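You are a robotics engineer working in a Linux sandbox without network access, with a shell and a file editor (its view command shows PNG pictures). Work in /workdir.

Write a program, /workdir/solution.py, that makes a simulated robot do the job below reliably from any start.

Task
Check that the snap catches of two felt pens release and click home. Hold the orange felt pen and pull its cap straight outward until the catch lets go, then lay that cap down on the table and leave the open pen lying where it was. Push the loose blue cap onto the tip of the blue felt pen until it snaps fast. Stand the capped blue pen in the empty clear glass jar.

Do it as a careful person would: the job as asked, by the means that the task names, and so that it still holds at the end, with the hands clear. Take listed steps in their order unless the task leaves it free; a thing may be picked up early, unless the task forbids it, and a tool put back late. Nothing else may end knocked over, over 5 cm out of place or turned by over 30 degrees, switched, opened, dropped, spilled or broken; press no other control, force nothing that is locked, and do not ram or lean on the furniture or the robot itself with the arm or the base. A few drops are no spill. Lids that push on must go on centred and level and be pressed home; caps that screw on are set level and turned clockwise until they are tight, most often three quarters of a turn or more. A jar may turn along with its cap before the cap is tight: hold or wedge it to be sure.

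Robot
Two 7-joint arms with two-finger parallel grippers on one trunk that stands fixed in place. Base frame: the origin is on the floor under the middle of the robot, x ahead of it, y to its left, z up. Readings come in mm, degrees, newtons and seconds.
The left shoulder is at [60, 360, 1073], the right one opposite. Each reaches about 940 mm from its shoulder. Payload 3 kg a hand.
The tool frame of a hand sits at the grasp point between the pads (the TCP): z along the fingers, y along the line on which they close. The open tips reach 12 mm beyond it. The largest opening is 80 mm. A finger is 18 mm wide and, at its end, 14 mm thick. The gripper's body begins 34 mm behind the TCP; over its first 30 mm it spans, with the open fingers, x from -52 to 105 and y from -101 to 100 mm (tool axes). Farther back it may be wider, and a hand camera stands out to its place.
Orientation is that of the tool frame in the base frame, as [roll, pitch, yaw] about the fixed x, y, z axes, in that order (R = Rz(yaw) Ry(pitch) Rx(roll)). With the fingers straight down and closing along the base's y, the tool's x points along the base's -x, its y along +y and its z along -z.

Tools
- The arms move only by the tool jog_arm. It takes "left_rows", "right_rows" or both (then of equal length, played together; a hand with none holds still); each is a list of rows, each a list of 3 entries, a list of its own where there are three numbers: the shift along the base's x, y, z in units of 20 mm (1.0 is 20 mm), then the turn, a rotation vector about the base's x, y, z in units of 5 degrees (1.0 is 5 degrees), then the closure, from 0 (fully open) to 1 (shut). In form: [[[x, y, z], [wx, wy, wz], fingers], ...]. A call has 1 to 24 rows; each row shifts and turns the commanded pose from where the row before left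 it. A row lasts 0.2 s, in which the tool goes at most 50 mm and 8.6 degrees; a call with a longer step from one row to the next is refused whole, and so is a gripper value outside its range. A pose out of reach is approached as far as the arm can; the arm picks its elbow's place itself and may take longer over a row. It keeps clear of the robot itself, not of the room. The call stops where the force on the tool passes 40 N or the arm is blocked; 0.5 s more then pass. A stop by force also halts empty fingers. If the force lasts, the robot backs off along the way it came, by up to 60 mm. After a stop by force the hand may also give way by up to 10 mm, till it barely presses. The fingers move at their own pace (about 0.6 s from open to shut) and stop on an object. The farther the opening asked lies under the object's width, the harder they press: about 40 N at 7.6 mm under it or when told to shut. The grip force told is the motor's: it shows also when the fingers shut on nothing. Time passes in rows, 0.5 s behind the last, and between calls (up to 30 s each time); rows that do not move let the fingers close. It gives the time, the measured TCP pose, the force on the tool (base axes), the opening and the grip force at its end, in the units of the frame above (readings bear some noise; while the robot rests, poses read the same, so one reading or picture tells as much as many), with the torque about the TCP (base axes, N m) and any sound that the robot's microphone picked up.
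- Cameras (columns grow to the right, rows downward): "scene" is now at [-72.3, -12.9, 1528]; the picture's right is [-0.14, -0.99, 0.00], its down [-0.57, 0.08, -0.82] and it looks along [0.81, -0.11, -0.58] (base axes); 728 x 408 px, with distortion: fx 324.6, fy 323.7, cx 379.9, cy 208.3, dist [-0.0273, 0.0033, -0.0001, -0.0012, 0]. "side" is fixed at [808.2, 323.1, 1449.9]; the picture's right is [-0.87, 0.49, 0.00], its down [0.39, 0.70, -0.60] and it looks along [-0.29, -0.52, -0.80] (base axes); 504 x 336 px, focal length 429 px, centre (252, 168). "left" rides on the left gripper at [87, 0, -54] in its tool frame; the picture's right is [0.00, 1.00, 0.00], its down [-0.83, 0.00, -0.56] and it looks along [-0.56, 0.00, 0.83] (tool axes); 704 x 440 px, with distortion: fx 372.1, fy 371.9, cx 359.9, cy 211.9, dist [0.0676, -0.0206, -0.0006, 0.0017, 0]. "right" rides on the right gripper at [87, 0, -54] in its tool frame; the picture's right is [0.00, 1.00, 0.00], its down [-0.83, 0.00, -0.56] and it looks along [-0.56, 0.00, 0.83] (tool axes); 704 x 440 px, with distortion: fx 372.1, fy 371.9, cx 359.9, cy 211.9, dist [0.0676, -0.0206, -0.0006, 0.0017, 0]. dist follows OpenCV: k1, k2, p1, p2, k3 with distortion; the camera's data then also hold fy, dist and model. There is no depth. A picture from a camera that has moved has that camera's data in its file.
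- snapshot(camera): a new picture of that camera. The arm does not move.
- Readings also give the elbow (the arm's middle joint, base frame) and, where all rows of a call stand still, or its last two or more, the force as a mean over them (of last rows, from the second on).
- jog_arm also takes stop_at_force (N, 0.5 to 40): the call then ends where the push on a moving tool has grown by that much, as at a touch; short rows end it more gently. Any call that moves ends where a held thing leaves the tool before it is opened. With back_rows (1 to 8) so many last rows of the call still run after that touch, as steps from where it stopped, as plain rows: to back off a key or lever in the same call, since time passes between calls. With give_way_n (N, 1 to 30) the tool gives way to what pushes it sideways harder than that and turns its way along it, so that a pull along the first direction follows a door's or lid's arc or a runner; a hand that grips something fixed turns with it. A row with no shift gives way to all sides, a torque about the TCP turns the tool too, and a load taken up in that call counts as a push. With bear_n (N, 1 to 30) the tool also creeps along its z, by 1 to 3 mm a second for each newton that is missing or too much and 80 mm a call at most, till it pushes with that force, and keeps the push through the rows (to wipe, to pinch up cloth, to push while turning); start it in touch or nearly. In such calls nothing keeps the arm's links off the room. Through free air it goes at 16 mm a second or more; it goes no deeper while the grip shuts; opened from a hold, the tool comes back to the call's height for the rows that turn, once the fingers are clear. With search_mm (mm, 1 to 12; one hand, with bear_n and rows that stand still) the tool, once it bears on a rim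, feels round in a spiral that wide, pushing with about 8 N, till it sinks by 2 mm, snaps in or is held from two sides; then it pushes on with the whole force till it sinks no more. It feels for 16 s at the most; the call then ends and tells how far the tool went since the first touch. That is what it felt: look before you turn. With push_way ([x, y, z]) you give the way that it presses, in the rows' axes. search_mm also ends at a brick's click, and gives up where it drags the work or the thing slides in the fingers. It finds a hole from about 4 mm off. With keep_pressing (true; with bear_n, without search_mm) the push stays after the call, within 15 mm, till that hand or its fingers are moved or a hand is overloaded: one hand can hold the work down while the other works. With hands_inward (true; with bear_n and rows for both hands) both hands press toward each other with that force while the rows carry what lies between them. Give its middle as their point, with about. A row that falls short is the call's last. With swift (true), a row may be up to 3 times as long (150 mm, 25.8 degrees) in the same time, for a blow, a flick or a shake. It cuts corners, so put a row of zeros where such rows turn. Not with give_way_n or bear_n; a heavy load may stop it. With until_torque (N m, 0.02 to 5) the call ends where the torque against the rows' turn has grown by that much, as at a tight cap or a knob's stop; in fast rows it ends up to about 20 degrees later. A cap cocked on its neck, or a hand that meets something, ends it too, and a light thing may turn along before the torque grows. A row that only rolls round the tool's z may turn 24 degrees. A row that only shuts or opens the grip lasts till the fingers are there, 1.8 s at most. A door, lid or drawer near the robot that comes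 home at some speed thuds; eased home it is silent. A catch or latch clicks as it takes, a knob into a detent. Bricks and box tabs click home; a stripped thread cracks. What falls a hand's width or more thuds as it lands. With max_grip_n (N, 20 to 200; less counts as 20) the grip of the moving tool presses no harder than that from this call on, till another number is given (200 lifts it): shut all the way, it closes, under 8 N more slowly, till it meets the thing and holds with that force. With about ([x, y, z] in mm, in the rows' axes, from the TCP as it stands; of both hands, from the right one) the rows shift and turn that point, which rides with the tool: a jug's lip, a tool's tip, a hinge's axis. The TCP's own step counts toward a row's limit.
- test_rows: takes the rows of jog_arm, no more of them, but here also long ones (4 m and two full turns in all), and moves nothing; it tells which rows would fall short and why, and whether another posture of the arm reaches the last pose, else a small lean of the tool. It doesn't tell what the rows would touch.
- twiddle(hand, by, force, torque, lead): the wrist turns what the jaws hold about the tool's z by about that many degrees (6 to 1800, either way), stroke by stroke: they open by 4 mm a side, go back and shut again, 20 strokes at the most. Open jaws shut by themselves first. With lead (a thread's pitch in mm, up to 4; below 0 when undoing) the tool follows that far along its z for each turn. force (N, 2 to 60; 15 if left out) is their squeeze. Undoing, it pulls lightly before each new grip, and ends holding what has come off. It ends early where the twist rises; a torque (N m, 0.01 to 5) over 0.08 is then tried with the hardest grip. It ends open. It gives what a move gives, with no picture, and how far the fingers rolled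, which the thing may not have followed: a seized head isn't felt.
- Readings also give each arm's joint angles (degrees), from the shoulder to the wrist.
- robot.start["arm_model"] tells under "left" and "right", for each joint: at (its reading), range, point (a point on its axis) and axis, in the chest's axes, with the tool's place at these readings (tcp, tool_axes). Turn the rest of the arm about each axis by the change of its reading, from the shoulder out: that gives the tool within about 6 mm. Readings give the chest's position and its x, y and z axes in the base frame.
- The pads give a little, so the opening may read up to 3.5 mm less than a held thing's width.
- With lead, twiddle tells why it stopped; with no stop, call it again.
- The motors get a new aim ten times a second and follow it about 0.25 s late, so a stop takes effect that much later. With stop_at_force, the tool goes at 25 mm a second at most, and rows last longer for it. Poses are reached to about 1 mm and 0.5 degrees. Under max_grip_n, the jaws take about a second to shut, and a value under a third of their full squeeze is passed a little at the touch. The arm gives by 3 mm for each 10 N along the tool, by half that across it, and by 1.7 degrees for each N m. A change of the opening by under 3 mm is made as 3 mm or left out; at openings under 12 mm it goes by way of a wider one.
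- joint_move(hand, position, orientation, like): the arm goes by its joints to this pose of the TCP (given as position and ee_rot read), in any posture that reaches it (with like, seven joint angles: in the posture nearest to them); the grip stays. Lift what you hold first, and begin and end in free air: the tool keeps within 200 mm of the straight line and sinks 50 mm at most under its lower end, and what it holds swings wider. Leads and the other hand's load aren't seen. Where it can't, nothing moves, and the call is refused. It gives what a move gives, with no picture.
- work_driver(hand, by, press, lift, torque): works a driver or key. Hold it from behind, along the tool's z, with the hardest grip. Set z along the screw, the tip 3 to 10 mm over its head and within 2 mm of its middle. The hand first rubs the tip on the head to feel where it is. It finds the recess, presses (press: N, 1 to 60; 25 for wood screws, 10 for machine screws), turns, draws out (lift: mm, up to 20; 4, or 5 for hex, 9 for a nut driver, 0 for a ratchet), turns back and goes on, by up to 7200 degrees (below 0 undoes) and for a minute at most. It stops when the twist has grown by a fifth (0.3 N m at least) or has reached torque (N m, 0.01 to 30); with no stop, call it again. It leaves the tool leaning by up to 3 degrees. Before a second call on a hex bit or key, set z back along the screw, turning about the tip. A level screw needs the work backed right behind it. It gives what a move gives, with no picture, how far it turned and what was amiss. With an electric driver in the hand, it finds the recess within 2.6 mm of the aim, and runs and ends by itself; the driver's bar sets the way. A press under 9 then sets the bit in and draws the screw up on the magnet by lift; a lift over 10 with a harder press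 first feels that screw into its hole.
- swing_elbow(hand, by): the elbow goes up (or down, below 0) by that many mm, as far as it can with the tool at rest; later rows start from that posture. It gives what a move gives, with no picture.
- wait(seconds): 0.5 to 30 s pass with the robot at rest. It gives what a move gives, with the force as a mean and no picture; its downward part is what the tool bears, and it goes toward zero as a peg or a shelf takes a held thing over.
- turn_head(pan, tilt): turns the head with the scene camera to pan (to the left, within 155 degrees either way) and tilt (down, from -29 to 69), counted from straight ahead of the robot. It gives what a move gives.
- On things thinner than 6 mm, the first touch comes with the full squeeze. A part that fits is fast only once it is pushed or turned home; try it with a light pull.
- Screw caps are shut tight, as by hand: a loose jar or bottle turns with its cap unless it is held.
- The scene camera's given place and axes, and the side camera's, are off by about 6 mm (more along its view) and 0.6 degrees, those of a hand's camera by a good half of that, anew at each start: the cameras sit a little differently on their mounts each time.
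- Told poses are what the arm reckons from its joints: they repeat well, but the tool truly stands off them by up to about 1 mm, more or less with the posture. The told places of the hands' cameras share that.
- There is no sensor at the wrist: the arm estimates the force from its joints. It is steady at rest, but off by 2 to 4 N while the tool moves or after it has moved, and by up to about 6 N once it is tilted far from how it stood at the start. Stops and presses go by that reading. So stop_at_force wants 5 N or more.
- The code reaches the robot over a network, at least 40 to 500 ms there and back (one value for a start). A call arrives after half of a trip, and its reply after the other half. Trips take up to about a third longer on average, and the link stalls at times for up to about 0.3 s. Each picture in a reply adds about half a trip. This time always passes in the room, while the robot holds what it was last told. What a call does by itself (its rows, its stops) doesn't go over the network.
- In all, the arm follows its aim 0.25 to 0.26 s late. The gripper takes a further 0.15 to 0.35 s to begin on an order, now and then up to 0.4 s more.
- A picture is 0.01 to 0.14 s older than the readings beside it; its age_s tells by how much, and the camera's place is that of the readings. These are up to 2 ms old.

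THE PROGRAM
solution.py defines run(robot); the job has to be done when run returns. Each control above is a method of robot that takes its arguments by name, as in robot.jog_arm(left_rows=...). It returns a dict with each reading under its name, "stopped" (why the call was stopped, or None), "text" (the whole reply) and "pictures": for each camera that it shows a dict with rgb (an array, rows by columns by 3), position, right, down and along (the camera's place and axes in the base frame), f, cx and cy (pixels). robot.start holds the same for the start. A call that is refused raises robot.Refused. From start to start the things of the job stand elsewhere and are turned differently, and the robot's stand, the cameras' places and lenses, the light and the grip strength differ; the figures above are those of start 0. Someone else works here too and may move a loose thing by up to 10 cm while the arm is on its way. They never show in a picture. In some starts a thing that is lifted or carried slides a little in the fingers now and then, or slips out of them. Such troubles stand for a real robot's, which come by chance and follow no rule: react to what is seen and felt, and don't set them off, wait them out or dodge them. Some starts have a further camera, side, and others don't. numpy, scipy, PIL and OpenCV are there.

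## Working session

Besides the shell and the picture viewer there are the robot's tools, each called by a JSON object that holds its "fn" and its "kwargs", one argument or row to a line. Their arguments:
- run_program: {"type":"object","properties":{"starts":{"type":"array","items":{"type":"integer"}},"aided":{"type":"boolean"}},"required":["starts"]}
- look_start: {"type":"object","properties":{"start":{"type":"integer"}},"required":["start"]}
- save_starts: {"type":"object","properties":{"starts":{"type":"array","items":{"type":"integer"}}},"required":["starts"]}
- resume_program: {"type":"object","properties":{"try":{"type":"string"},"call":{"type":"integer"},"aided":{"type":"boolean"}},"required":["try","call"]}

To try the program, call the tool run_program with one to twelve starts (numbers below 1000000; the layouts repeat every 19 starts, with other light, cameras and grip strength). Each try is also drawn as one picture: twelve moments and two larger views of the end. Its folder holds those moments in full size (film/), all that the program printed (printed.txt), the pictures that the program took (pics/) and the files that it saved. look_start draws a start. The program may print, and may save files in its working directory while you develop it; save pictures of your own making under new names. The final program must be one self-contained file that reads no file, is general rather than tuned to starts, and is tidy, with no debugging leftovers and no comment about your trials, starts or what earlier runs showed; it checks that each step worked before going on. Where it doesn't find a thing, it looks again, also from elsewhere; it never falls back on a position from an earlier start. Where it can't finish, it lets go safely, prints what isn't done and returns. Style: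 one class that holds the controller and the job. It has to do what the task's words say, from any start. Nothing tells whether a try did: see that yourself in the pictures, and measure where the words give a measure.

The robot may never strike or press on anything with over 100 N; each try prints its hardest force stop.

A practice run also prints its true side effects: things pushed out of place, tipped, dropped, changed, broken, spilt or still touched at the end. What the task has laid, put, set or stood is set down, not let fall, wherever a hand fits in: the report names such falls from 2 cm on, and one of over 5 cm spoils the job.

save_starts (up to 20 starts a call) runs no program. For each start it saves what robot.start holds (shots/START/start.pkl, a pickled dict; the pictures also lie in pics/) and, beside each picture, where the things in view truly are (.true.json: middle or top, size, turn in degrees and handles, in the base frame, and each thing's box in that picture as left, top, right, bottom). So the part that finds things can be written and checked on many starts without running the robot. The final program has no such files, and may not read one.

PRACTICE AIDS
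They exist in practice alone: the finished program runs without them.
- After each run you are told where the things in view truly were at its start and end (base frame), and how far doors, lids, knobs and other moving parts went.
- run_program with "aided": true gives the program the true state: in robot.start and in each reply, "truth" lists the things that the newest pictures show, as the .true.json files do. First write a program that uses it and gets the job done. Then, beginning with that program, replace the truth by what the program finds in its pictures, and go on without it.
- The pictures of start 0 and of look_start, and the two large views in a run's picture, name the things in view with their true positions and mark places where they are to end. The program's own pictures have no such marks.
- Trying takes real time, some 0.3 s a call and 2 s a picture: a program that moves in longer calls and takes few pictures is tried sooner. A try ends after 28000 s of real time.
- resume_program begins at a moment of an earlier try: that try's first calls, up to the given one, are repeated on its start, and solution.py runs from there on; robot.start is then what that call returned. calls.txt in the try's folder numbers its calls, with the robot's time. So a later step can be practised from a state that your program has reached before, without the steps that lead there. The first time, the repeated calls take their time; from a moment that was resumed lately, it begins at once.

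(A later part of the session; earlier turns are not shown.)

{"fn": "run_program", "kwargs": {
  "starts": [324,325,326,327,328,329,330,331,332,333,334,335],
  "aided": false
}}

```text
start 324: the program ran to its end; ended at 234 s after 166 calls; force stops 0; side effects: none; picture: runs/054_start324/film.png
truly, at the start (base frame, mm): felt pen middle [716.0, 146.0, 727.0], turned -90.0 degrees; felt pen middle [716.0, -150.0, 727.0], turned -90.0 degrees; water jar top [743.0, 218.0, 724.0], turned 79.0 degrees; felt pen lid middle [700.0, -80.0, 739.0], turned -90.0 degrees; water jar middle [743.0, 218.0, 762.0], turned 79.0 degrees; felt pen lid middle [665.0, 144.0, 728.0], turned -90.0 degrees; wooden disc middle [946.0, -152.0, 722.0], turned -90.0 degrees
truly, at the end (base frame, mm): felt pen middle [708.0, 147.0, 727.0], turned -87.0 degrees; felt pen middle [745.0, 221.0, 788.0], turned -159.0 degrees; water jar top [743.0, 218.0, 724.0], turned 79.0 degrees; felt pen lid middle [745.0, 221.0, 840.0], turned -146.0 degrees; felt pen lid middle [720.0, 88.0, 728.0], turned 120.0 degrees; water jar middle [743.0, 218.0, 762.0], turned 79.0 degrees; blank plywood gift tag middle [930.0, 168.0, 721.0], turned -90.0 degrees; wooden disc middle [946.0, -152.0, 722.0], turned -90.0 degrees; spin art machine on-off key middle [913.0, -371.0, 755.0], slid to -0.0 (shut 0.0, open 4.0)
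truly, parts that move: spin art machine turntable turns from 0 (shut) to 360 (open) degrees: 0 at the start, 0 to 0 on the way, 0 at the end; glue gun trigger slides from 0 (shut) to 8 (open) mm: -0 at the start, -0 to -0 on the way, -0 at the end; glue gun on-off key slides from 0 (shut) to 4 (open) mm: -0 at the start, -0 to -0 on the way, -0 at the end; spin art machine on-off key slides from 0 (shut) to 4 (open) mm: -0 at the start, -0 to -0 on the way, -0 at the end
The job is done.

start 325: the program ran to its end; ended at 229 s after 174 calls; force stops 0; side effects: none; picture: runs/054_start325/film.png
truly, at the start (base frame, mm): felt pen middle [316.0, 146.0, 727.0], turned -90.0 degrees; felt pen middle [316.0, -150.0, 727.0], turned -90.0 degrees; water jar top [468.0, 64.0, 724.0], turned -171.0 degrees; glue stick lid middle [742.0, 324.0, 796.0], turned -147.0 degrees; clay slug middle [670.0, 248.0, 735.0], turned -90.0 degrees; clay slug middle [670.0, 300.0, 735.0], turned -90.0 degrees; rubber stamp middle [690.0, 196.0, 752.0], turned -90.0 degrees; glue stick middle [742.0, 324.0, 760.0], turned -147.0 degrees; wooden stylus middle [602.0, 340.0, 724.0], turned -90.0 degrees; ink pad middle [622.0, 168.0, 726.0], turned -90.0 degrees; rechargeable cell middle [635.0, -239.0, 768.0], turned -90.0 degrees; rubber stamp middle [690.0, 136.0, 752.0], turned -90.0 degrees; scratch art board middle [542.0, 340.0, 721.0], turned -90.0 degrees; pompom middle [758.0, 296.0, 733.0], turned -39.0 degrees; blank plywood gift tag middle [530.0, 168.0, 721.0], turned -90.0 degrees; craft stick middle [766.0, 200.0, 721.0], turned 152.0 degrees
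truly, at the end (base frame, mm): felt pen middle [315.0, 149.0, 727.0], turned -87.0 degrees; felt pen middle [467.0, 66.0, 788.0], turned -21.0 degrees; water jar top [468.0, 64.0, 724.0], turned -171.0 degrees; felt pen lid middle [467.0, 66.0, 840.0], turned -70.0 degrees; felt pen lid middle [318.0, 44.0, 728.0], turned -30.0 degrees; water jar middle [468.0, 64.0, 762.0], turned -171.0 degrees; blank plywood gift tag middle [530.0, 168.0, 721.0], turned -90.0 degrees; wooden disc middle [546.0, -152.0, 722.0], turned -90.0 degrees; spin art machine on-off key middle [513.0, -371.0, 755.0], slid to -0.0 (shut 0.0, open 4.0); craft stick frame middle [570.0, 0.0, 722.0], turned -90.0 degrees; scratch art board middle [542.0, 340.0, 721.0], turned -90.0 degrees; rechargeable cell middle [635.0, -239.0, 768.0], turned -90.0 degrees; ink pad middle [622.0, 168.0, 726.0], turned -90.0 degrees; glue gun trigger middle [675.0, -26.0, 812.0], slid to -0.0 (shut 0.0, open 8.0)
truly, parts that move: spin art machine on-off key slides from 0 (shut) to 4 (open) mm: -0 at the start, -0 to -0 on the way, -0 at the end; spin art machine turntable turns from 0 (shut) to 360 (open) degrees: 0 at the start, 0 to 0 on the way, 0 at the end; glue gun trigger slides from 0 (shut) to 8 (open) mm: -0 at the start, -0 to -0 on the way, -0 at the end; glue gun on-off key slides from 0 (shut) to 4 (open) mm: -0 at the start, -0 to -0 on the way, -0 at the end; spin art machine red paint pump slides from 0 (shut) to 4 (open) mm: -0 at the start, -0 to -0 on the way, -0 at the end; spin art machine paint arm turns from 0 (shut) to 90 (open) degrees: 0 at the start, 0 to 0 on the way, 0 at the end
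Setback: the blue pen slipped out of the right hand.
The job is done.

start 326: the program ran to its end; ended at 204 s after 178 calls; force stops 0; side effects: none; picture: runs/054_start326/film.png
truly, at the start (base frame, mm): felt pen middle [716.0, 97.0, 727.0], turned -90.0 degrees; felt pen middle [716.0, -200.0, 727.0], turned -90.0 degrees; water jar top [845.0, -199.0, 724.0], turned -135.0 degrees; felt pen lid middle [665.0, 94.0, 728.0], turned -90.0 degrees; felt pen lid middle [700.0, -130.0, 739.0], turned -90.0 degrees; water jar middle [845.0, -199.0, 762.0], turned -135.0 degrees; spin art machine on-off key middle [913.0, -421.0, 755.0], slid to -0.0 (shut 0.0, open 4.0); blank plywood gift tag middle [930.0, 118.0, 721.0], turned -90.0 degrees; scratch art board middle [942.0, 290.0, 721.0], turned -90.0 degrees; wooden disc middle [946.0, -202.0, 722.0], turned -90.0 degrees
truly, at the end (base frame, mm): felt pen middle [714.0, 98.0, 727.0], turned -87.0 degrees; felt pen middle [842.0, -200.0, 788.0], turned 97.0 degrees; water jar top [845.0, -199.0, 724.0], turned -135.0 degrees; felt pen lid middle [842.0, -200.0, 840.0], turned -94.0 degrees; water jar middle [845.0, -199.0, 762.0], turned -135.0 degrees; felt pen lid middle [685.0, 0.0, 728.0], turned 150.0 degrees; wooden disc middle [946.0, -202.0, 722.0], turned -90.0 degrees; spin art machine on-off key middle [913.0, -421.0, 755.0], slid to -0.0 (shut 0.0, open 4.0); blank plywood gift tag middle [930.0, 118.0, 721.0], turned -90.0 degrees; scratch art board middle [942.0, 290.0, 721.0], turned -90.0 degrees; rechargeable cell middle [1035.0, -289.0, 768.0], turned -90.0 degrees; craft stick frame middle [970.0, -50.0, 722.0], turned -90.0 degrees; glue gun trigger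 middle [1075.0, -75.0, 812.0], slid to -0.0 (shut 0.0, open 8.0); wooden disc middle [1046.0, -202.0, 722.0], turned -90.0 degrees; wooden stylus middle [1002.0, 290.0, 724.0], turned -90.0 degrees; glue gun middle [1075.0, -56.0, 796.0], turned -90.0 degrees
truly, parts that move: spin art machine on-off key slides from 0 (shut) to 4 (open) mm: -0 at the start, -0 to -0 on the way, -0 at the end; glue gun on-off key slides from 0 (shut) to 4 (open) mm: -0 at the start, -0 to -0 on the way, -0 at the end; spin art machine turntable turns from 0 (shut) to 360 (open) degrees: 0 at the start, 0 to 0 on the way, 0 at the end; glue gun trigger slides from 0 (shut) to 8 (open) mm: -0 at the start, -0 to -0 on the way, -0 at the end
The job is done.

start 327: the program ran to its end; ended at 182 s after 170 calls; force stops 0; side effects: none; picture: runs/054_start327/film.png
truly, at the start (base frame, mm): felt pen middle [716.0, 96.0, 727.0], turned -90.0 degrees; felt pen middle [716.0, -200.0, 727.0], turned -90.0 degrees; water jar top [832.0, -90.0, 724.0], turned 62.0 degrees; felt pen lid middle [665.0, 94.0, 728.0], turned -90.0 degrees; felt pen lid middle [700.0, -130.0, 739.0], turned -90.0 degrees; water jar middle [832.0, -90.0, 762.0], turned 62.0 degrees; blank plywood gift tag middle [930.0, 118.0, 721.0], turned -90.0 degrees
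truly, at the end (base frame, mm): felt pen middle [715.0, 99.0, 727.0], turned -87.0 degrees; felt pen middle [829.0, -91.0, 788.0], turned 53.0 degrees; water jar top [832.0, -90.0, 724.0], turned 62.0 degrees; felt pen lid middle [829.0, -91.0, 840.0], turned -83.0 degrees; felt pen lid middle [698.0, -7.0, 728.0], turned -30.0 degrees; water jar middle [832.0, -90.0, 762.0], turned 62.0 degrees; blank plywood gift tag middle [930.0, 118.0, 721.0], turned -90.0 degrees; wooden disc middle [946.0, -202.0, 722.0], turned -90.0 degrees
truly, parts that move: spin art machine on-off key slides from 0 (shut) to 4 (open) mm: -0 at the start, -0 to -0 on the way, -0 at the end; glue gun on-off key slides from 0 (shut) to 4 (open) mm: -0 at the start, -0 to -0 on the way, -0 at the end; spin art machine turntable turns from 0 (shut) to 360 (open) degrees: 0 at the start, 0 to 0 on the way, 0 at the end; glue gun trigger slides from 0 (shut) to 8 (open) mm: -0 at the start, -0 to -0 on the way, -0 at the end
The job is done.

start 328: the program ran to its end; ended at 247 s after 181 calls; force stops 0; side effects: none; picture: runs/054_start328/film.png
truly, at the start (base frame, mm): felt pen middle [716.0, 146.0, 727.0], turned -90.0 degrees; felt pen middle [716.0, -150.0, 727.0], turned -90.0 degrees; water jar top [822.0, 60.0, 724.0], turned -42.0 degrees; felt pen lid middle [700.0, -80.0, 739.0], turned -90.0 degrees; felt pen lid middle [665.0, 144.0, 728.0], turned -90.0 degrees; water jar middle [822.0, 60.0, 762.0], turned -42.0 degrees
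truly, at the end (base frame, mm): felt pen middle [714.0, 145.0, 727.0], turned -87.0 degrees; felt pen middle [819.0, 61.0, 788.0], turned -95.0 degrees; water jar top [822.0, 60.0, 724.0], turned -42.0 degrees; felt pen lid middle [820.0, 60.0, 840.0], turned -116.0 degrees; felt pen lid middle [697.0, -14.0, 728.0], turned -30.0 degrees; water jar middle [822.0, 60.0, 762.0], turned -42.0 degrees; wooden disc middle [946.0, -152.0, 722.0], turned -90.0 degrees; blank plywood gift tag middle [930.0, 168.0, 721.0], turned -90.0 degrees; spin art machine on-off key middle [913.0, -371.0, 755.0], slid to -0.0 (shut 0.0, open 4.0)
truly, parts that move: spin art machine on-off key slides from 0 (shut) to 4 (open) mm: -0 at the start, -0 to -0 on the way, -0 at the end; glue gun on-off key slides from 0 (shut) to 4 (open) mm: -0 at the start, -0 to -0 on the way, -0 at the end; spin art machine turntable turns from 0 (shut) to 360 (open) degrees: 0 at the start, 0 to 0 on the way, 0 at the end; spin art machine paint arm turns from 0 (shut) to 90 (open) degrees: 0 at the start, 0 to 0 on the way, 0 at the end; glue gun trigger slides from 0 (shut) to 8 (open) mm: -0 at the start, -0 to -0 on the way, -0 at the end
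Setback: the blue cap slipped out of the left hand.
The job is done.

start 329: the program ran to its end; ended at 210 s after 156 calls; force stops 0; side effects: none; picture: runs/054_start329/film.png
truly, at the start (base frame, mm): felt pen middle [716.0, 146.0, 727.0], turned -90.0 degrees; felt pen middle [716.0, -150.0, 727.0], turned -90.0 degrees; water jar top [814.0, 17.0, 724.0], turned -39.0 degrees; felt pen lid middle [700.0, -80.0, 739.0], turned -90.0 degrees; felt pen lid middle [665.0, 144.0, 728.0], turned -90.0 degrees; spin art machine on-off key middle [913.0, -371.0, 755.0], slid to -0.0 (shut 0.0, open 4.0); water jar middle [814.0, 17.0, 762.0], turned -39.0 degrees; blank plywood gift tag middle [930.0, 168.0, 721.0], turned -90.0 degrees; wooden disc middle [946.0, -152.0, 722.0], turned -90.0 degrees; scratch art board middle [942.0, 340.0, 721.0], turned -90.0 degrees
truly, at the end (base frame, mm): felt pen middle [713.0, 146.0, 727.0], turned -87.0 degrees; felt pen middle [811.0, 18.0, 788.0], turned -49.0 degrees; water jar top [814.0, 17.0, 724.0], turned -39.0 degrees; felt pen lid middle [811.0, 18.0, 840.0], turned -79.0 degrees; water jar middle [814.0, 17.0, 762.0], turned -39.0 degrees; felt pen lid middle [697.0, -14.0, 728.0], turned -30.0 degrees; spin art machine on-off key middle [913.0, -371.0, 755.0], slid to -0.0 (shut 0.0, open 4.0); wooden disc middle [946.0, -152.0, 722.0], turned -90.0 degrees; blank plywood gift tag middle [930.0, 168.0, 721.0], turned -90.0 degrees; rechargeable cell middle [1035.0, -239.0, 768.0], turned -90.0 degrees; scratch art board middle [942.0, 340.0, 721.0], turned -90.0 degrees; spin art machine turntable middle [1035.0, -365.0, 758.0], turned to 0.0 degrees (shut 0.0, open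 360.0); craft stick frame middle [970.0, 0.0, 722.0], turned -90.0 degrees; spin art machine middle [1017.0, -356.0, 769.0], turned -90.0 degrees; ink pad middle [1022.0, 168.0, 726.0], turned -90.0 degrees; wooden disc middle [1046.0, -152.0, 722.0], turned -90.0 degrees
truly, parts that move: spin art machine on-off key slides from 0 (shut) to 4 (open) mm: -0 at the start, -0 to -0 on the way, -0 at the end; glue gun on-off key slides from 0 (shut) to 4 (open) mm: -0 at the start, -0 to -0 on the way, -0 at the end; spin art machine turntable turns from 0 (shut) to 360 (open) degrees: 0 at the start, 0 to 0 on the way, 0 at the end; glue gun trigger slides from 0 (shut) to 8 (open) mm: -0 at the start, -0 to -0 on the way, -0 at the end
The job is done.

start 330: the program ran to its end; ended at 181 s after 144 calls; force stops 0; side effects: none; picture: runs/054_start330/film.png
truly, at the start (base frame, mm): felt pen middle [716.0, 147.0, 727.0], turned -90.0 degrees; felt pen middle [716.0, -150.0, 727.0], turned -90.0 degrees; water jar top [772.0, -63.0, 724.0], turned 65.0 degrees; felt pen lid middle [665.0, 144.0, 728.0], turned -90.0 degrees; felt pen lid middle [700.0, -80.0, 739.0], turned -90.0 degrees; water jar middle [772.0, -63.0, 762.0], turned 65.0 degrees; blank plywood gift tag middle [930.0, 168.0, 721.0], turned -90.0 degrees
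truly, at the end (base frame, mm): felt pen middle [715.0, 146.0, 727.0], turned -87.0 degrees; felt pen middle [771.0, -62.0, 788.0], turned -120.0 degrees; water jar top [772.0, -63.0, 724.0], turned 65.0 degrees; felt pen lid middle [771.0, -62.0, 840.0], turned -108.0 degrees; felt pen lid middle [678.0, 26.0, 728.0], turned 1.0 degrees; water jar middle [772.0, -63.0, 762.0], turned 65.0 degrees; blank plywood gift tag middle [930.0, 168.0, 721.0], turned -90.0 degrees; wooden disc middle [946.0, -152.0, 722.0], turned -90.0 degrees
truly, parts that move: spin art machine on-off key slides from 0 (shut) to 4 (open) mm: -0 at the start, -0 to -0 on the way, -0 at the end; spin art machine turntable turns from 0 (shut) to 360 (open) degrees: 0 at the start, 0 to 0 on the way, 0 at the end; glue gun on-off key slides from 0 (shut) to 4 (open) mm: -0 at the start, -0 to -0 on the way, -0 at the end; glue gun trigger slides from 0 (shut) to 8 (open) mm: -0 at the start, -0 to -0 on the way, -0 at the end; spin art machine paint arm turns from 0 (shut) to 90 (open) degrees: 0 at the start, 0 to 0 on the way, 0 at the end; spin art machine red paint pump slides from 0 (shut) to 4 (open) mm: -0 at the start, -0 to -0 on the way, -0 at the end
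The job is done.

start 331: the program ran to its end; ended at 190 s after 143 calls; force stops 0; side effects: none; picture: runs/054_start331/film.png
truly, at the start (base frame, mm): felt pen middle [666.0, 146.0, 727.0], turned -90.0 degrees; felt pen middle [666.0, -150.0, 727.0], turned -90.0 degrees; water jar top [698.0, 12.0, 724.0], turned -19.0 degrees; felt pen lid middle [615.0, 144.0, 728.0], turned -90.0 degrees; felt pen lid middle [650.0, -80.0, 739.0], turned -90.0 degrees; water jar middle [698.0, 12.0, 762.0], turned -19.0 degrees; spin art machine on-off key middle [863.0, -371.0, 755.0], slid to -0.0 (shut 0.0, open 4.0); wooden disc middle [896.0, -152.0, 722.0], turned -90.0 degrees
truly, at the end (base frame, mm): felt pen middle [668.0, 146.0, 727.0], turned -87.0 degrees; felt pen middle [698.0, 15.0, 788.0], turned -140.0 degrees; water jar top [698.0, 12.0, 724.0], turned -19.0 degrees; felt pen lid middle [698.0, 16.0, 840.0], turned 168.0 degrees; felt pen lid middle [610.0, 42.0, 728.0], turned -60.0 degrees; water jar middle [698.0, 12.0, 762.0], turned -19.0 degrees; blank plywood gift tag middle [880.0, 168.0, 721.0], turned -90.0 degrees; wooden disc middle [896.0, -152.0, 722.0], turned -90.0 degrees
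truly, parts that move: spin art machine on-off key slides from 0 (shut) to 4 (open) mm: -0 at the start, -0 to -0 on the way, -0 at the end; spin art machine turntable turns from 0 (shut) to 360 (open) degrees: 0 at the start, 0 to 0 on the way, 0 at the end; glue gun on-off key slides from 0 (shut) to 4 (open) mm: -0 at the start, -0 to -0 on the way, -0 at the end; glue gun trigger slides from 0 (shut) to 8 (open) mm: -0 at the start, -0 to -0 on the way, -0 at the end
The job is done.

start 332: the program ran to its end; ended at 206 s after 150 calls; force stops 0; side effects: none; picture: runs/054_start332/film.png
truly, at the start (base frame, mm): felt pen middle [666.0, 146.0, 727.0], turned -90.0 degrees; felt pen middle [666.0, -150.0, 727.0], turned -90.0 degrees; water jar top [788.0, 45.0, 724.0], turned 91.0 degrees; felt pen lid middle [650.0, -80.0, 739.0], turned -90.0 degrees; felt pen lid middle [615.0, 144.0, 728.0], turned -90.0 degrees; spin art machine on-off key middle [863.0, -371.0, 755.0], slid to -0.0 (shut 0.0, open 4.0); wooden disc middle [896.0, -152.0, 722.0], turned -90.0 degrees; water jar middle [788.0, 45.0, 762.0], turned 91.0 degrees; rechargeable cell middle [985.0, -239.0, 768.0], turned -90.0 degrees; scratch art board middle [892.0, 340.0, 721.0], turned -90.0 degrees; spin art machine turntable middle [985.0, -365.0, 758.0], turned to 0.0 degrees (shut 0.0, open 360.0); spin art machine middle [967.0, -356.0, 769.0], turned -90.0 degrees; blank plywood gift tag middle [880.0, 168.0, 721.0], turned -90.0 degrees
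truly, at the end (base frame, mm): felt pen middle [664.0, 146.0, 727.0], turned -87.0 degrees; felt pen middle [785.0, 47.0, 788.0], turned -69.0 degrees; water jar top [788.0, 45.0, 724.0], turned 91.0 degrees; felt pen lid middle [785.0, 46.0, 840.0], turned -30.0 degrees; water jar middle [788.0, 45.0, 762.0], turned 91.0 degrees; felt pen lid middle [675.0, 35.0, 728.0], turned 60.0 degrees; blank plywood gift tag middle [880.0, 168.0, 721.0], turned -90.0 degrees; spin art machine on-off key middle [863.0, -371.0, 755.0], slid to -0.0 (shut 0.0, open 4.0); wooden disc middle [896.0, -152.0, 722.0], turned -90.0 degrees; scratch art board middle [892.0, 340.0, 721.0], turned -90.0 degrees; rechargeable cell middle [985.0, -239.0, 768.0], turned -90.0 degrees; ink pad middle [972.0, 168.0, 726.0], turned -90.0 degrees; wooden stylus middle [952.0, 340.0, 724.0], turned -90.0 degrees; craft stick frame middle [920.0, 0.0, 722.0], turned -90.0 degrees
truly, parts that move: spin art machine on-off key slides from 0 (shut) to 4 (open) mm: -0 at the start, -0 to -0 on the way, -0 at the end; spin art machine turntable turns from 0 (shut) to 360 (open) degrees: 0 at the start, 0 to 0 on the way, 0 at the end; glue gun on-off key slides from 0 (shut) to 4 (open) mm: -0 at the start, -0 to -0 on the way, -0 at the end; glue gun trigger slides from 0 (shut) to 8 (open) mm: -0 at the start, -0 to -0 on the way, -0 at the end
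The job is done.

start 333: the program ran to its end; ended at 226 s after 174 calls; force stops 0; side effects: none; picture: runs/054_start333/film.png
truly, at the start (base frame, mm): felt pen middle [666.0, 196.0, 727.0], turned -90.0 degrees; felt pen middle [666.0, -100.0, 727.0], turned -90.0 degrees; water jar top [681.0, 110.0, 724.0], turned -145.0 degrees; felt pen lid middle [650.0, -30.0, 739.0], turned -90.0 degrees; water jar middle [681.0, 110.0, 762.0], turned -145.0 degrees; felt pen lid middle [615.0, 194.0, 728.0], turned -90.0 degrees; wooden disc middle [896.0, -102.0, 722.0], turned -90.0 degrees; rechargeable cell middle [985.0, -189.0, 768.0], turned -90.0 degrees
truly, at the end (base frame, mm): felt pen middle [676.0, 197.0, 727.0], turned -86.0 degrees; felt pen middle [684.0, 112.0, 788.0], turned -30.0 degrees; water jar top [681.0, 110.0, 724.0], turned -145.0 degrees; felt pen lid middle [684.0, 112.0, 840.0], turned 107.0 degrees; felt pen lid middle [670.0, 257.0, 728.0], turned 120.0 degrees; water jar middle [681.0, 110.0, 762.0], turned -145.0 degrees; blank plywood gift tag middle [880.0, 218.0, 721.0], turned -90.0 degrees; spin art machine on-off key middle [863.0, -321.0, 755.0], slid to -0.0 (shut 0.0, open 4.0); wooden disc middle [896.0, -102.0, 722.0], turned -90.0 degrees; scratch art board middle [892.0, 390.0, 721.0], turned -90.0 degrees; rechargeable cell middle [985.0, -189.0, 768.0], turned -90.0 degrees; ink pad middle [972.0, 218.0, 726.0], turned -90.0 degrees; wooden stylus middle [952.0, 390.0, 724.0], turned -90.0 degrees; craft stick frame middle [920.0, 50.0, 722.0], turned -90.0 degrees; spin art machine turntable middle [985.0, -315.0, 758.0], turned to 0.0 degrees (shut 0.0, open 360.0); glue gun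 trigger middle [1025.0, 24.0, 812.0], slid to -0.0 (shut 0.0, open 8.0)
truly, parts that move: spin art machine turntable turns from 0 (shut) to 360 (open) degrees: 0 at the start, 0 to 0 on the way, 0 at the end; glue gun on-off key slides from 0 (shut) to 4 (open) mm: -0 at the start, -0 to -0 on the way, -0 at the end; spin art machine paint arm turns from 0 (shut) to 90 (open) degrees: 0 at the start, 0 to 0 on the way, 0 at the end; spin art machine on-off key slides from 0 (shut) to 4 (open) mm: -0 at the start, -0 to -0 on the way, -0 at the end; glue gun trigger slides from 0 (shut) to 8 (open) mm: -0 at the start, -0 to -0 on the way, -0 at the end
The job is done.

start 334: the program ran to its end; ended at 185 s after 144 calls; force stops 0; side effects: none; picture: runs/054_start334/film.png
truly, at the start (base frame, mm): felt pen middle [666.0, 146.0, 727.0], turned -90.0 degrees; felt pen middle [666.0, -150.0, 727.0], turned -90.0 degrees; water jar top [638.0, 12.0, 724.0], turned 167.0 degrees; felt pen lid middle [650.0, -80.0, 739.0], turned -90.0 degrees; felt pen lid middle [615.0, 144.0, 728.0], turned -90.0 degrees; spin art machine on-off key middle [863.0, -371.0, 755.0], slid to -0.0 (shut 0.0, open 4.0); water jar middle [638.0, 12.0, 762.0], turned 167.0 degrees; scratch art board middle [892.0, 340.0, 721.0], turned -90.0 degrees; wooden disc middle [896.0, -152.0, 722.0], turned -90.0 degrees; blank plywood gift tag middle [880.0, 168.0, 721.0], turned -90.0 degrees; wooden stylus middle [952.0, 340.0, 724.0], turned -90.0 degrees; rechargeable cell middle [985.0, -239.0, 768.0], turned -90.0 degrees; fish picture disc middle [940.0, 440.0, 721.0], turned -90.0 degrees; spin art machine turntable middle [985.0, -365.0, 758.0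], turned to 0.0 degrees (shut 0.0, open 360.0); spin art machine middle [967.0, -356.0, 769.0], turned -90.0 degrees
truly, at the end (base frame, mm): felt pen middle [672.0, 147.0, 727.0], turned -87.0 degrees; felt pen middle [635.0, 10.0, 788.0], turned 151.0 degrees; water jar top [638.0, 12.0, 724.0], turned 167.0 degrees; felt pen lid middle [635.0, 10.0, 840.0], turned 68.0 degrees; water jar middle [638.0, 12.0, 762.0], turned 167.0 degrees; felt pen lid middle [734.0, 32.0, 728.0], turned 60.0 degrees; blank plywood gift tag middle [880.0, 168.0, 721.0], turned -90.0 degrees; wooden disc middle [896.0, -152.0, 722.0], turned -90.0 degrees; spin art machine on-off key middle [863.0, -371.0, 755.0], slid to -0.0 (shut 0.0, open 4.0)
truly, parts that move: spin art machine on-off key slides from 0 (shut) to 4 (open) mm: -0 at the start, -0 to -0 on the way, -0 at the end; spin art machine turntable turns from 0 (shut) to 360 (open) degrees: 0 at the start, 0 to 0 on the way, 0 at the end; glue gun trigger slides from 0 (shut) to 8 (open) mm: -0 at the start, -0 to -0 on the way, -0 at the end; glue gun on-off key slides from 0 (shut) to 4 (open) mm: -0 at the start, -0 to -0 on the way, -0 at the end
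The job is done.

start 335: the program ran to its end; ended at 212 s after 144 calls; force stops 0; side effects: none; picture: runs/054_start335/film.png
truly, at the start (base frame, mm): felt pen middle [666.0, 96.0, 727.0], turned -90.0 degrees; felt pen middle [666.0, -200.0, 727.0], turned -90.0 degrees; water jar top [762.0, -84.0, 724.0], turned 102.0 degrees; felt pen lid middle [650.0, -130.0, 739.0], turned -90.0 degrees; felt pen lid middle [615.0, 94.0, 728.0], turned -90.0 degrees; water jar middle [762.0, -84.0, 762.0], turned 102.0 degrees; spin art machine on-off key middle [863.0, -421.0, 755.0], slid to -0.0 (shut 0.0, open 4.0); wooden disc middle [896.0, -202.0, 722.0], turned -90.0 degrees; blank plywood gift tag middle [880.0, 118.0, 721.0], turned -90.0 degrees; rechargeable cell middle [985.0, -289.0, 768.0], turned -90.0 degrees; scratch art board middle [892.0, 290.0, 721.0], turned -90.0 degrees; craft stick frame middle [920.0, -50.0, 722.0], turned -90.0 degrees
truly, at the end (base frame, mm): felt pen middle [665.0, 99.0, 727.0], turned -87.0 degrees; felt pen middle [761.0, -82.0, 788.0], turned -79.0 degrees; water jar top [762.0, -84.0, 724.0], turned 102.0 degrees; felt pen lid middle [761.0, -82.0, 840.0], turned -95.0 degrees; felt pen lid middle [668.0, 15.0, 728.0], turned 0.0 degrees; water jar middle [762.0, -84.0, 762.0], turned 102.0 degrees; blank plywood gift tag middle [880.0, 118.0, 721.0], turned -90.0 degrees; wooden disc middle [896.0, -202.0, 722.0], turned -90.0 degrees
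truly, parts that move: spin art machine on-off key slides from 0 (shut) to 4 (open) mm: -0 at the start, -0 to -0 on the way, -0 at the end; glue gun trigger slides from 0 (shut) to 8 (open) mm: -0 at the start, -0 to -0 on the way, -0 at the end; glue gun on-off key slides from 0 (shut) to 4 (open) mm: -0 at the start, -0 to -0 on the way, -0 at the end; spin art machine turntable turns from 0 (shut) to 360 (open) degrees: 0 at the start, 0 to 0 on the way, 0 at the end; spin art machine paint arm turns from 0 (shut) to 90 (open) degrees: 0 at the start, 0 to 0 on the way, 0 at the end
The job is done.
```

View /workdir/runs/054_start325/film.png

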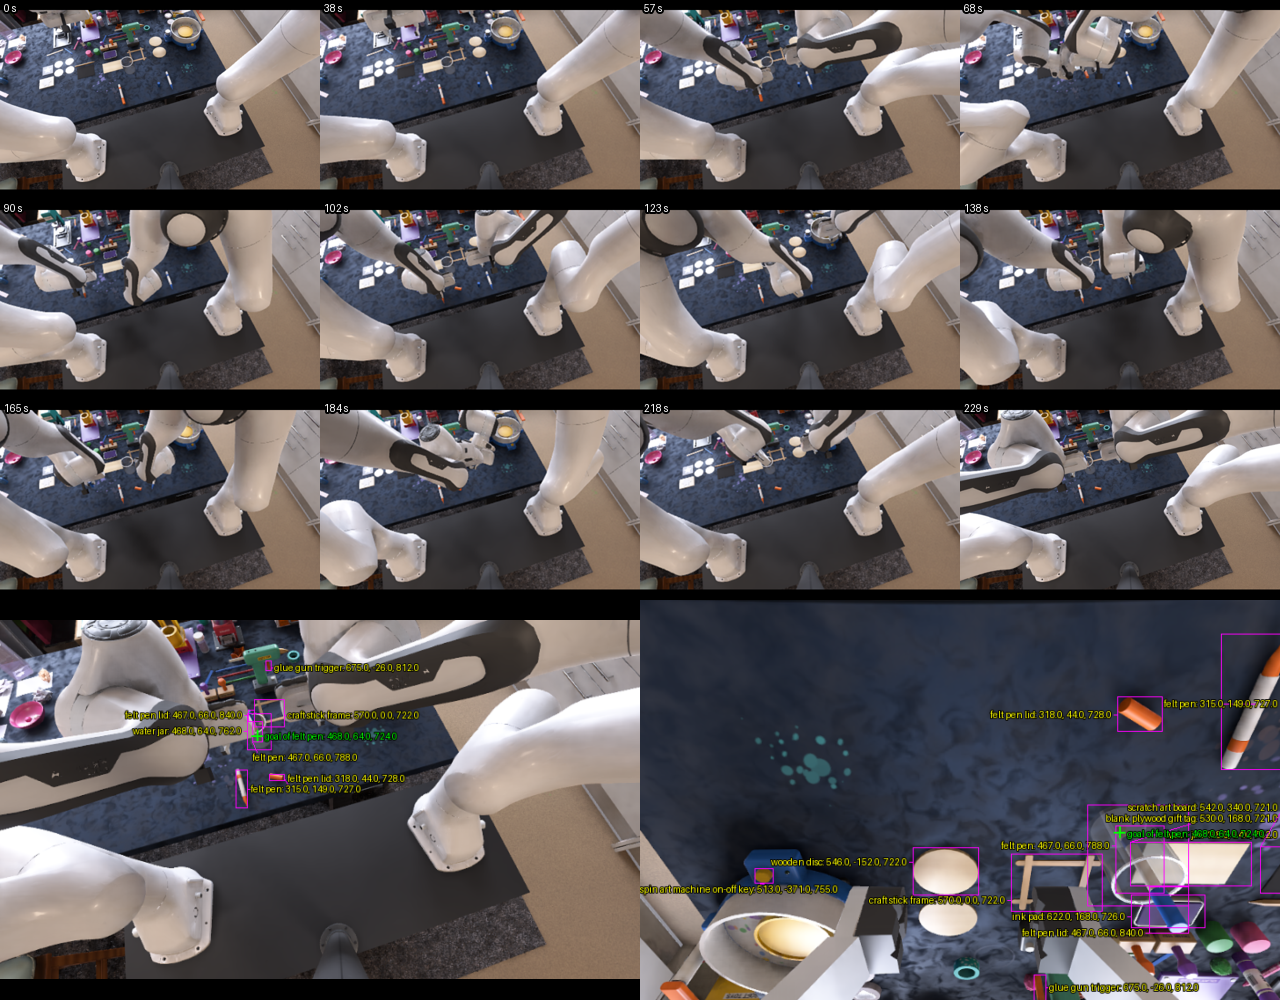

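View /workdir/runs/054_start328/film.png

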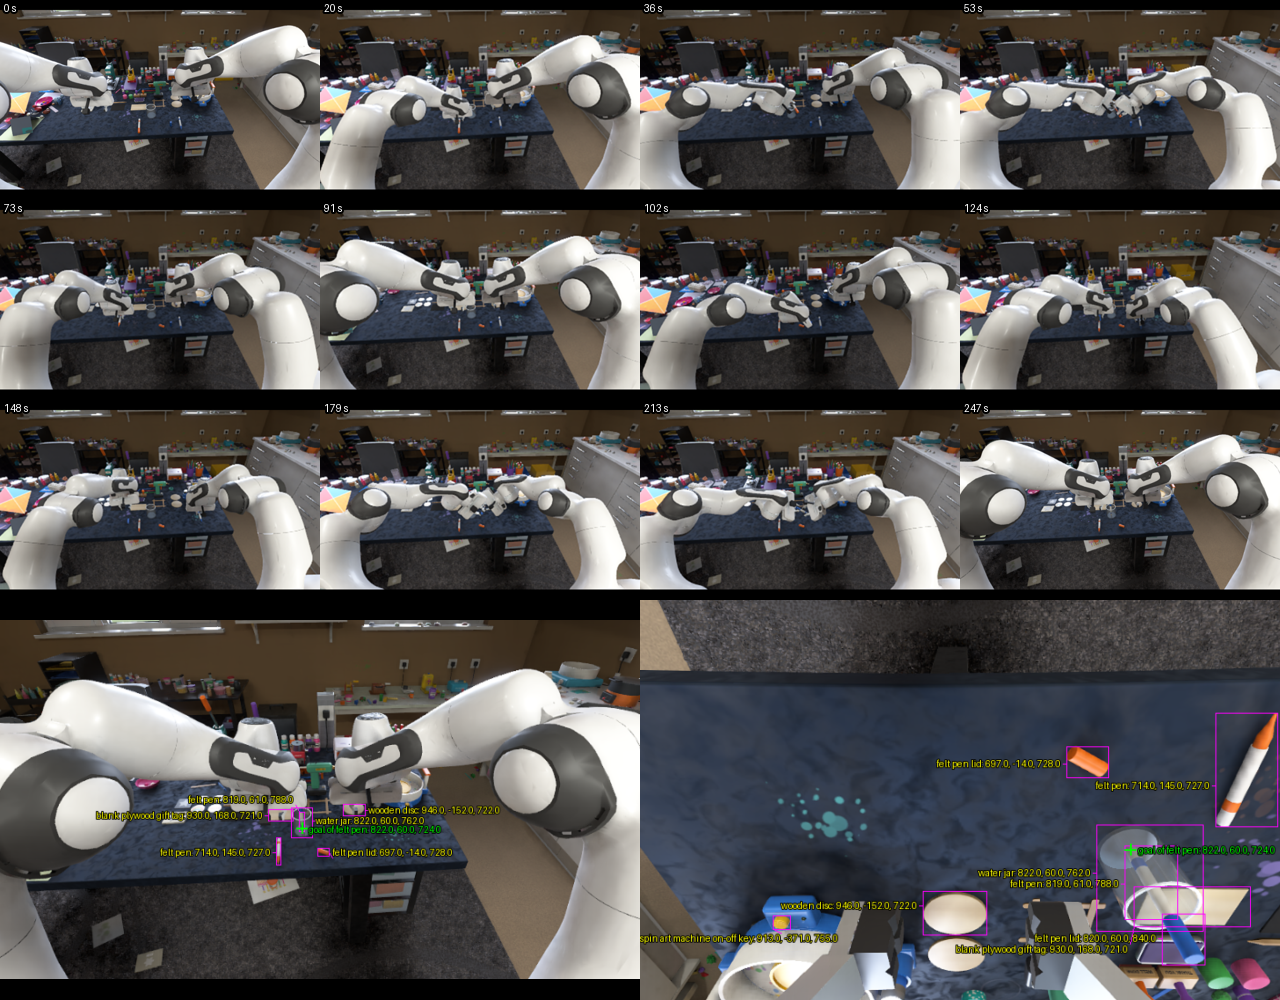

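```bash
cd /workdir && cmp solution.py runs/054_start335/solution.py && cmp solution.py runs/052_start312/solution.py && echo "same file as both batches" && grep -H "Setback\|Not done" runs/052_*/printed.txt runs/054_*/printed.txt; cat runs/052_*/printed.txt runs/054_*/printed.txt | grep -c "The job is done"
```

```text
same file as both batches
runs/052_start316/printed.txt:Setback: the blue cap slipped out of the left hand.
runs/052_start321/printed.txt:Setback: the orange cap slipped out of the right hand.
runs/054_start325/printed.txt:Setback: the blue pen slipped out of the right hand.
runs/054_start328/printed.txt:Setback: the blue cap slipped out of the left hand.
24
```

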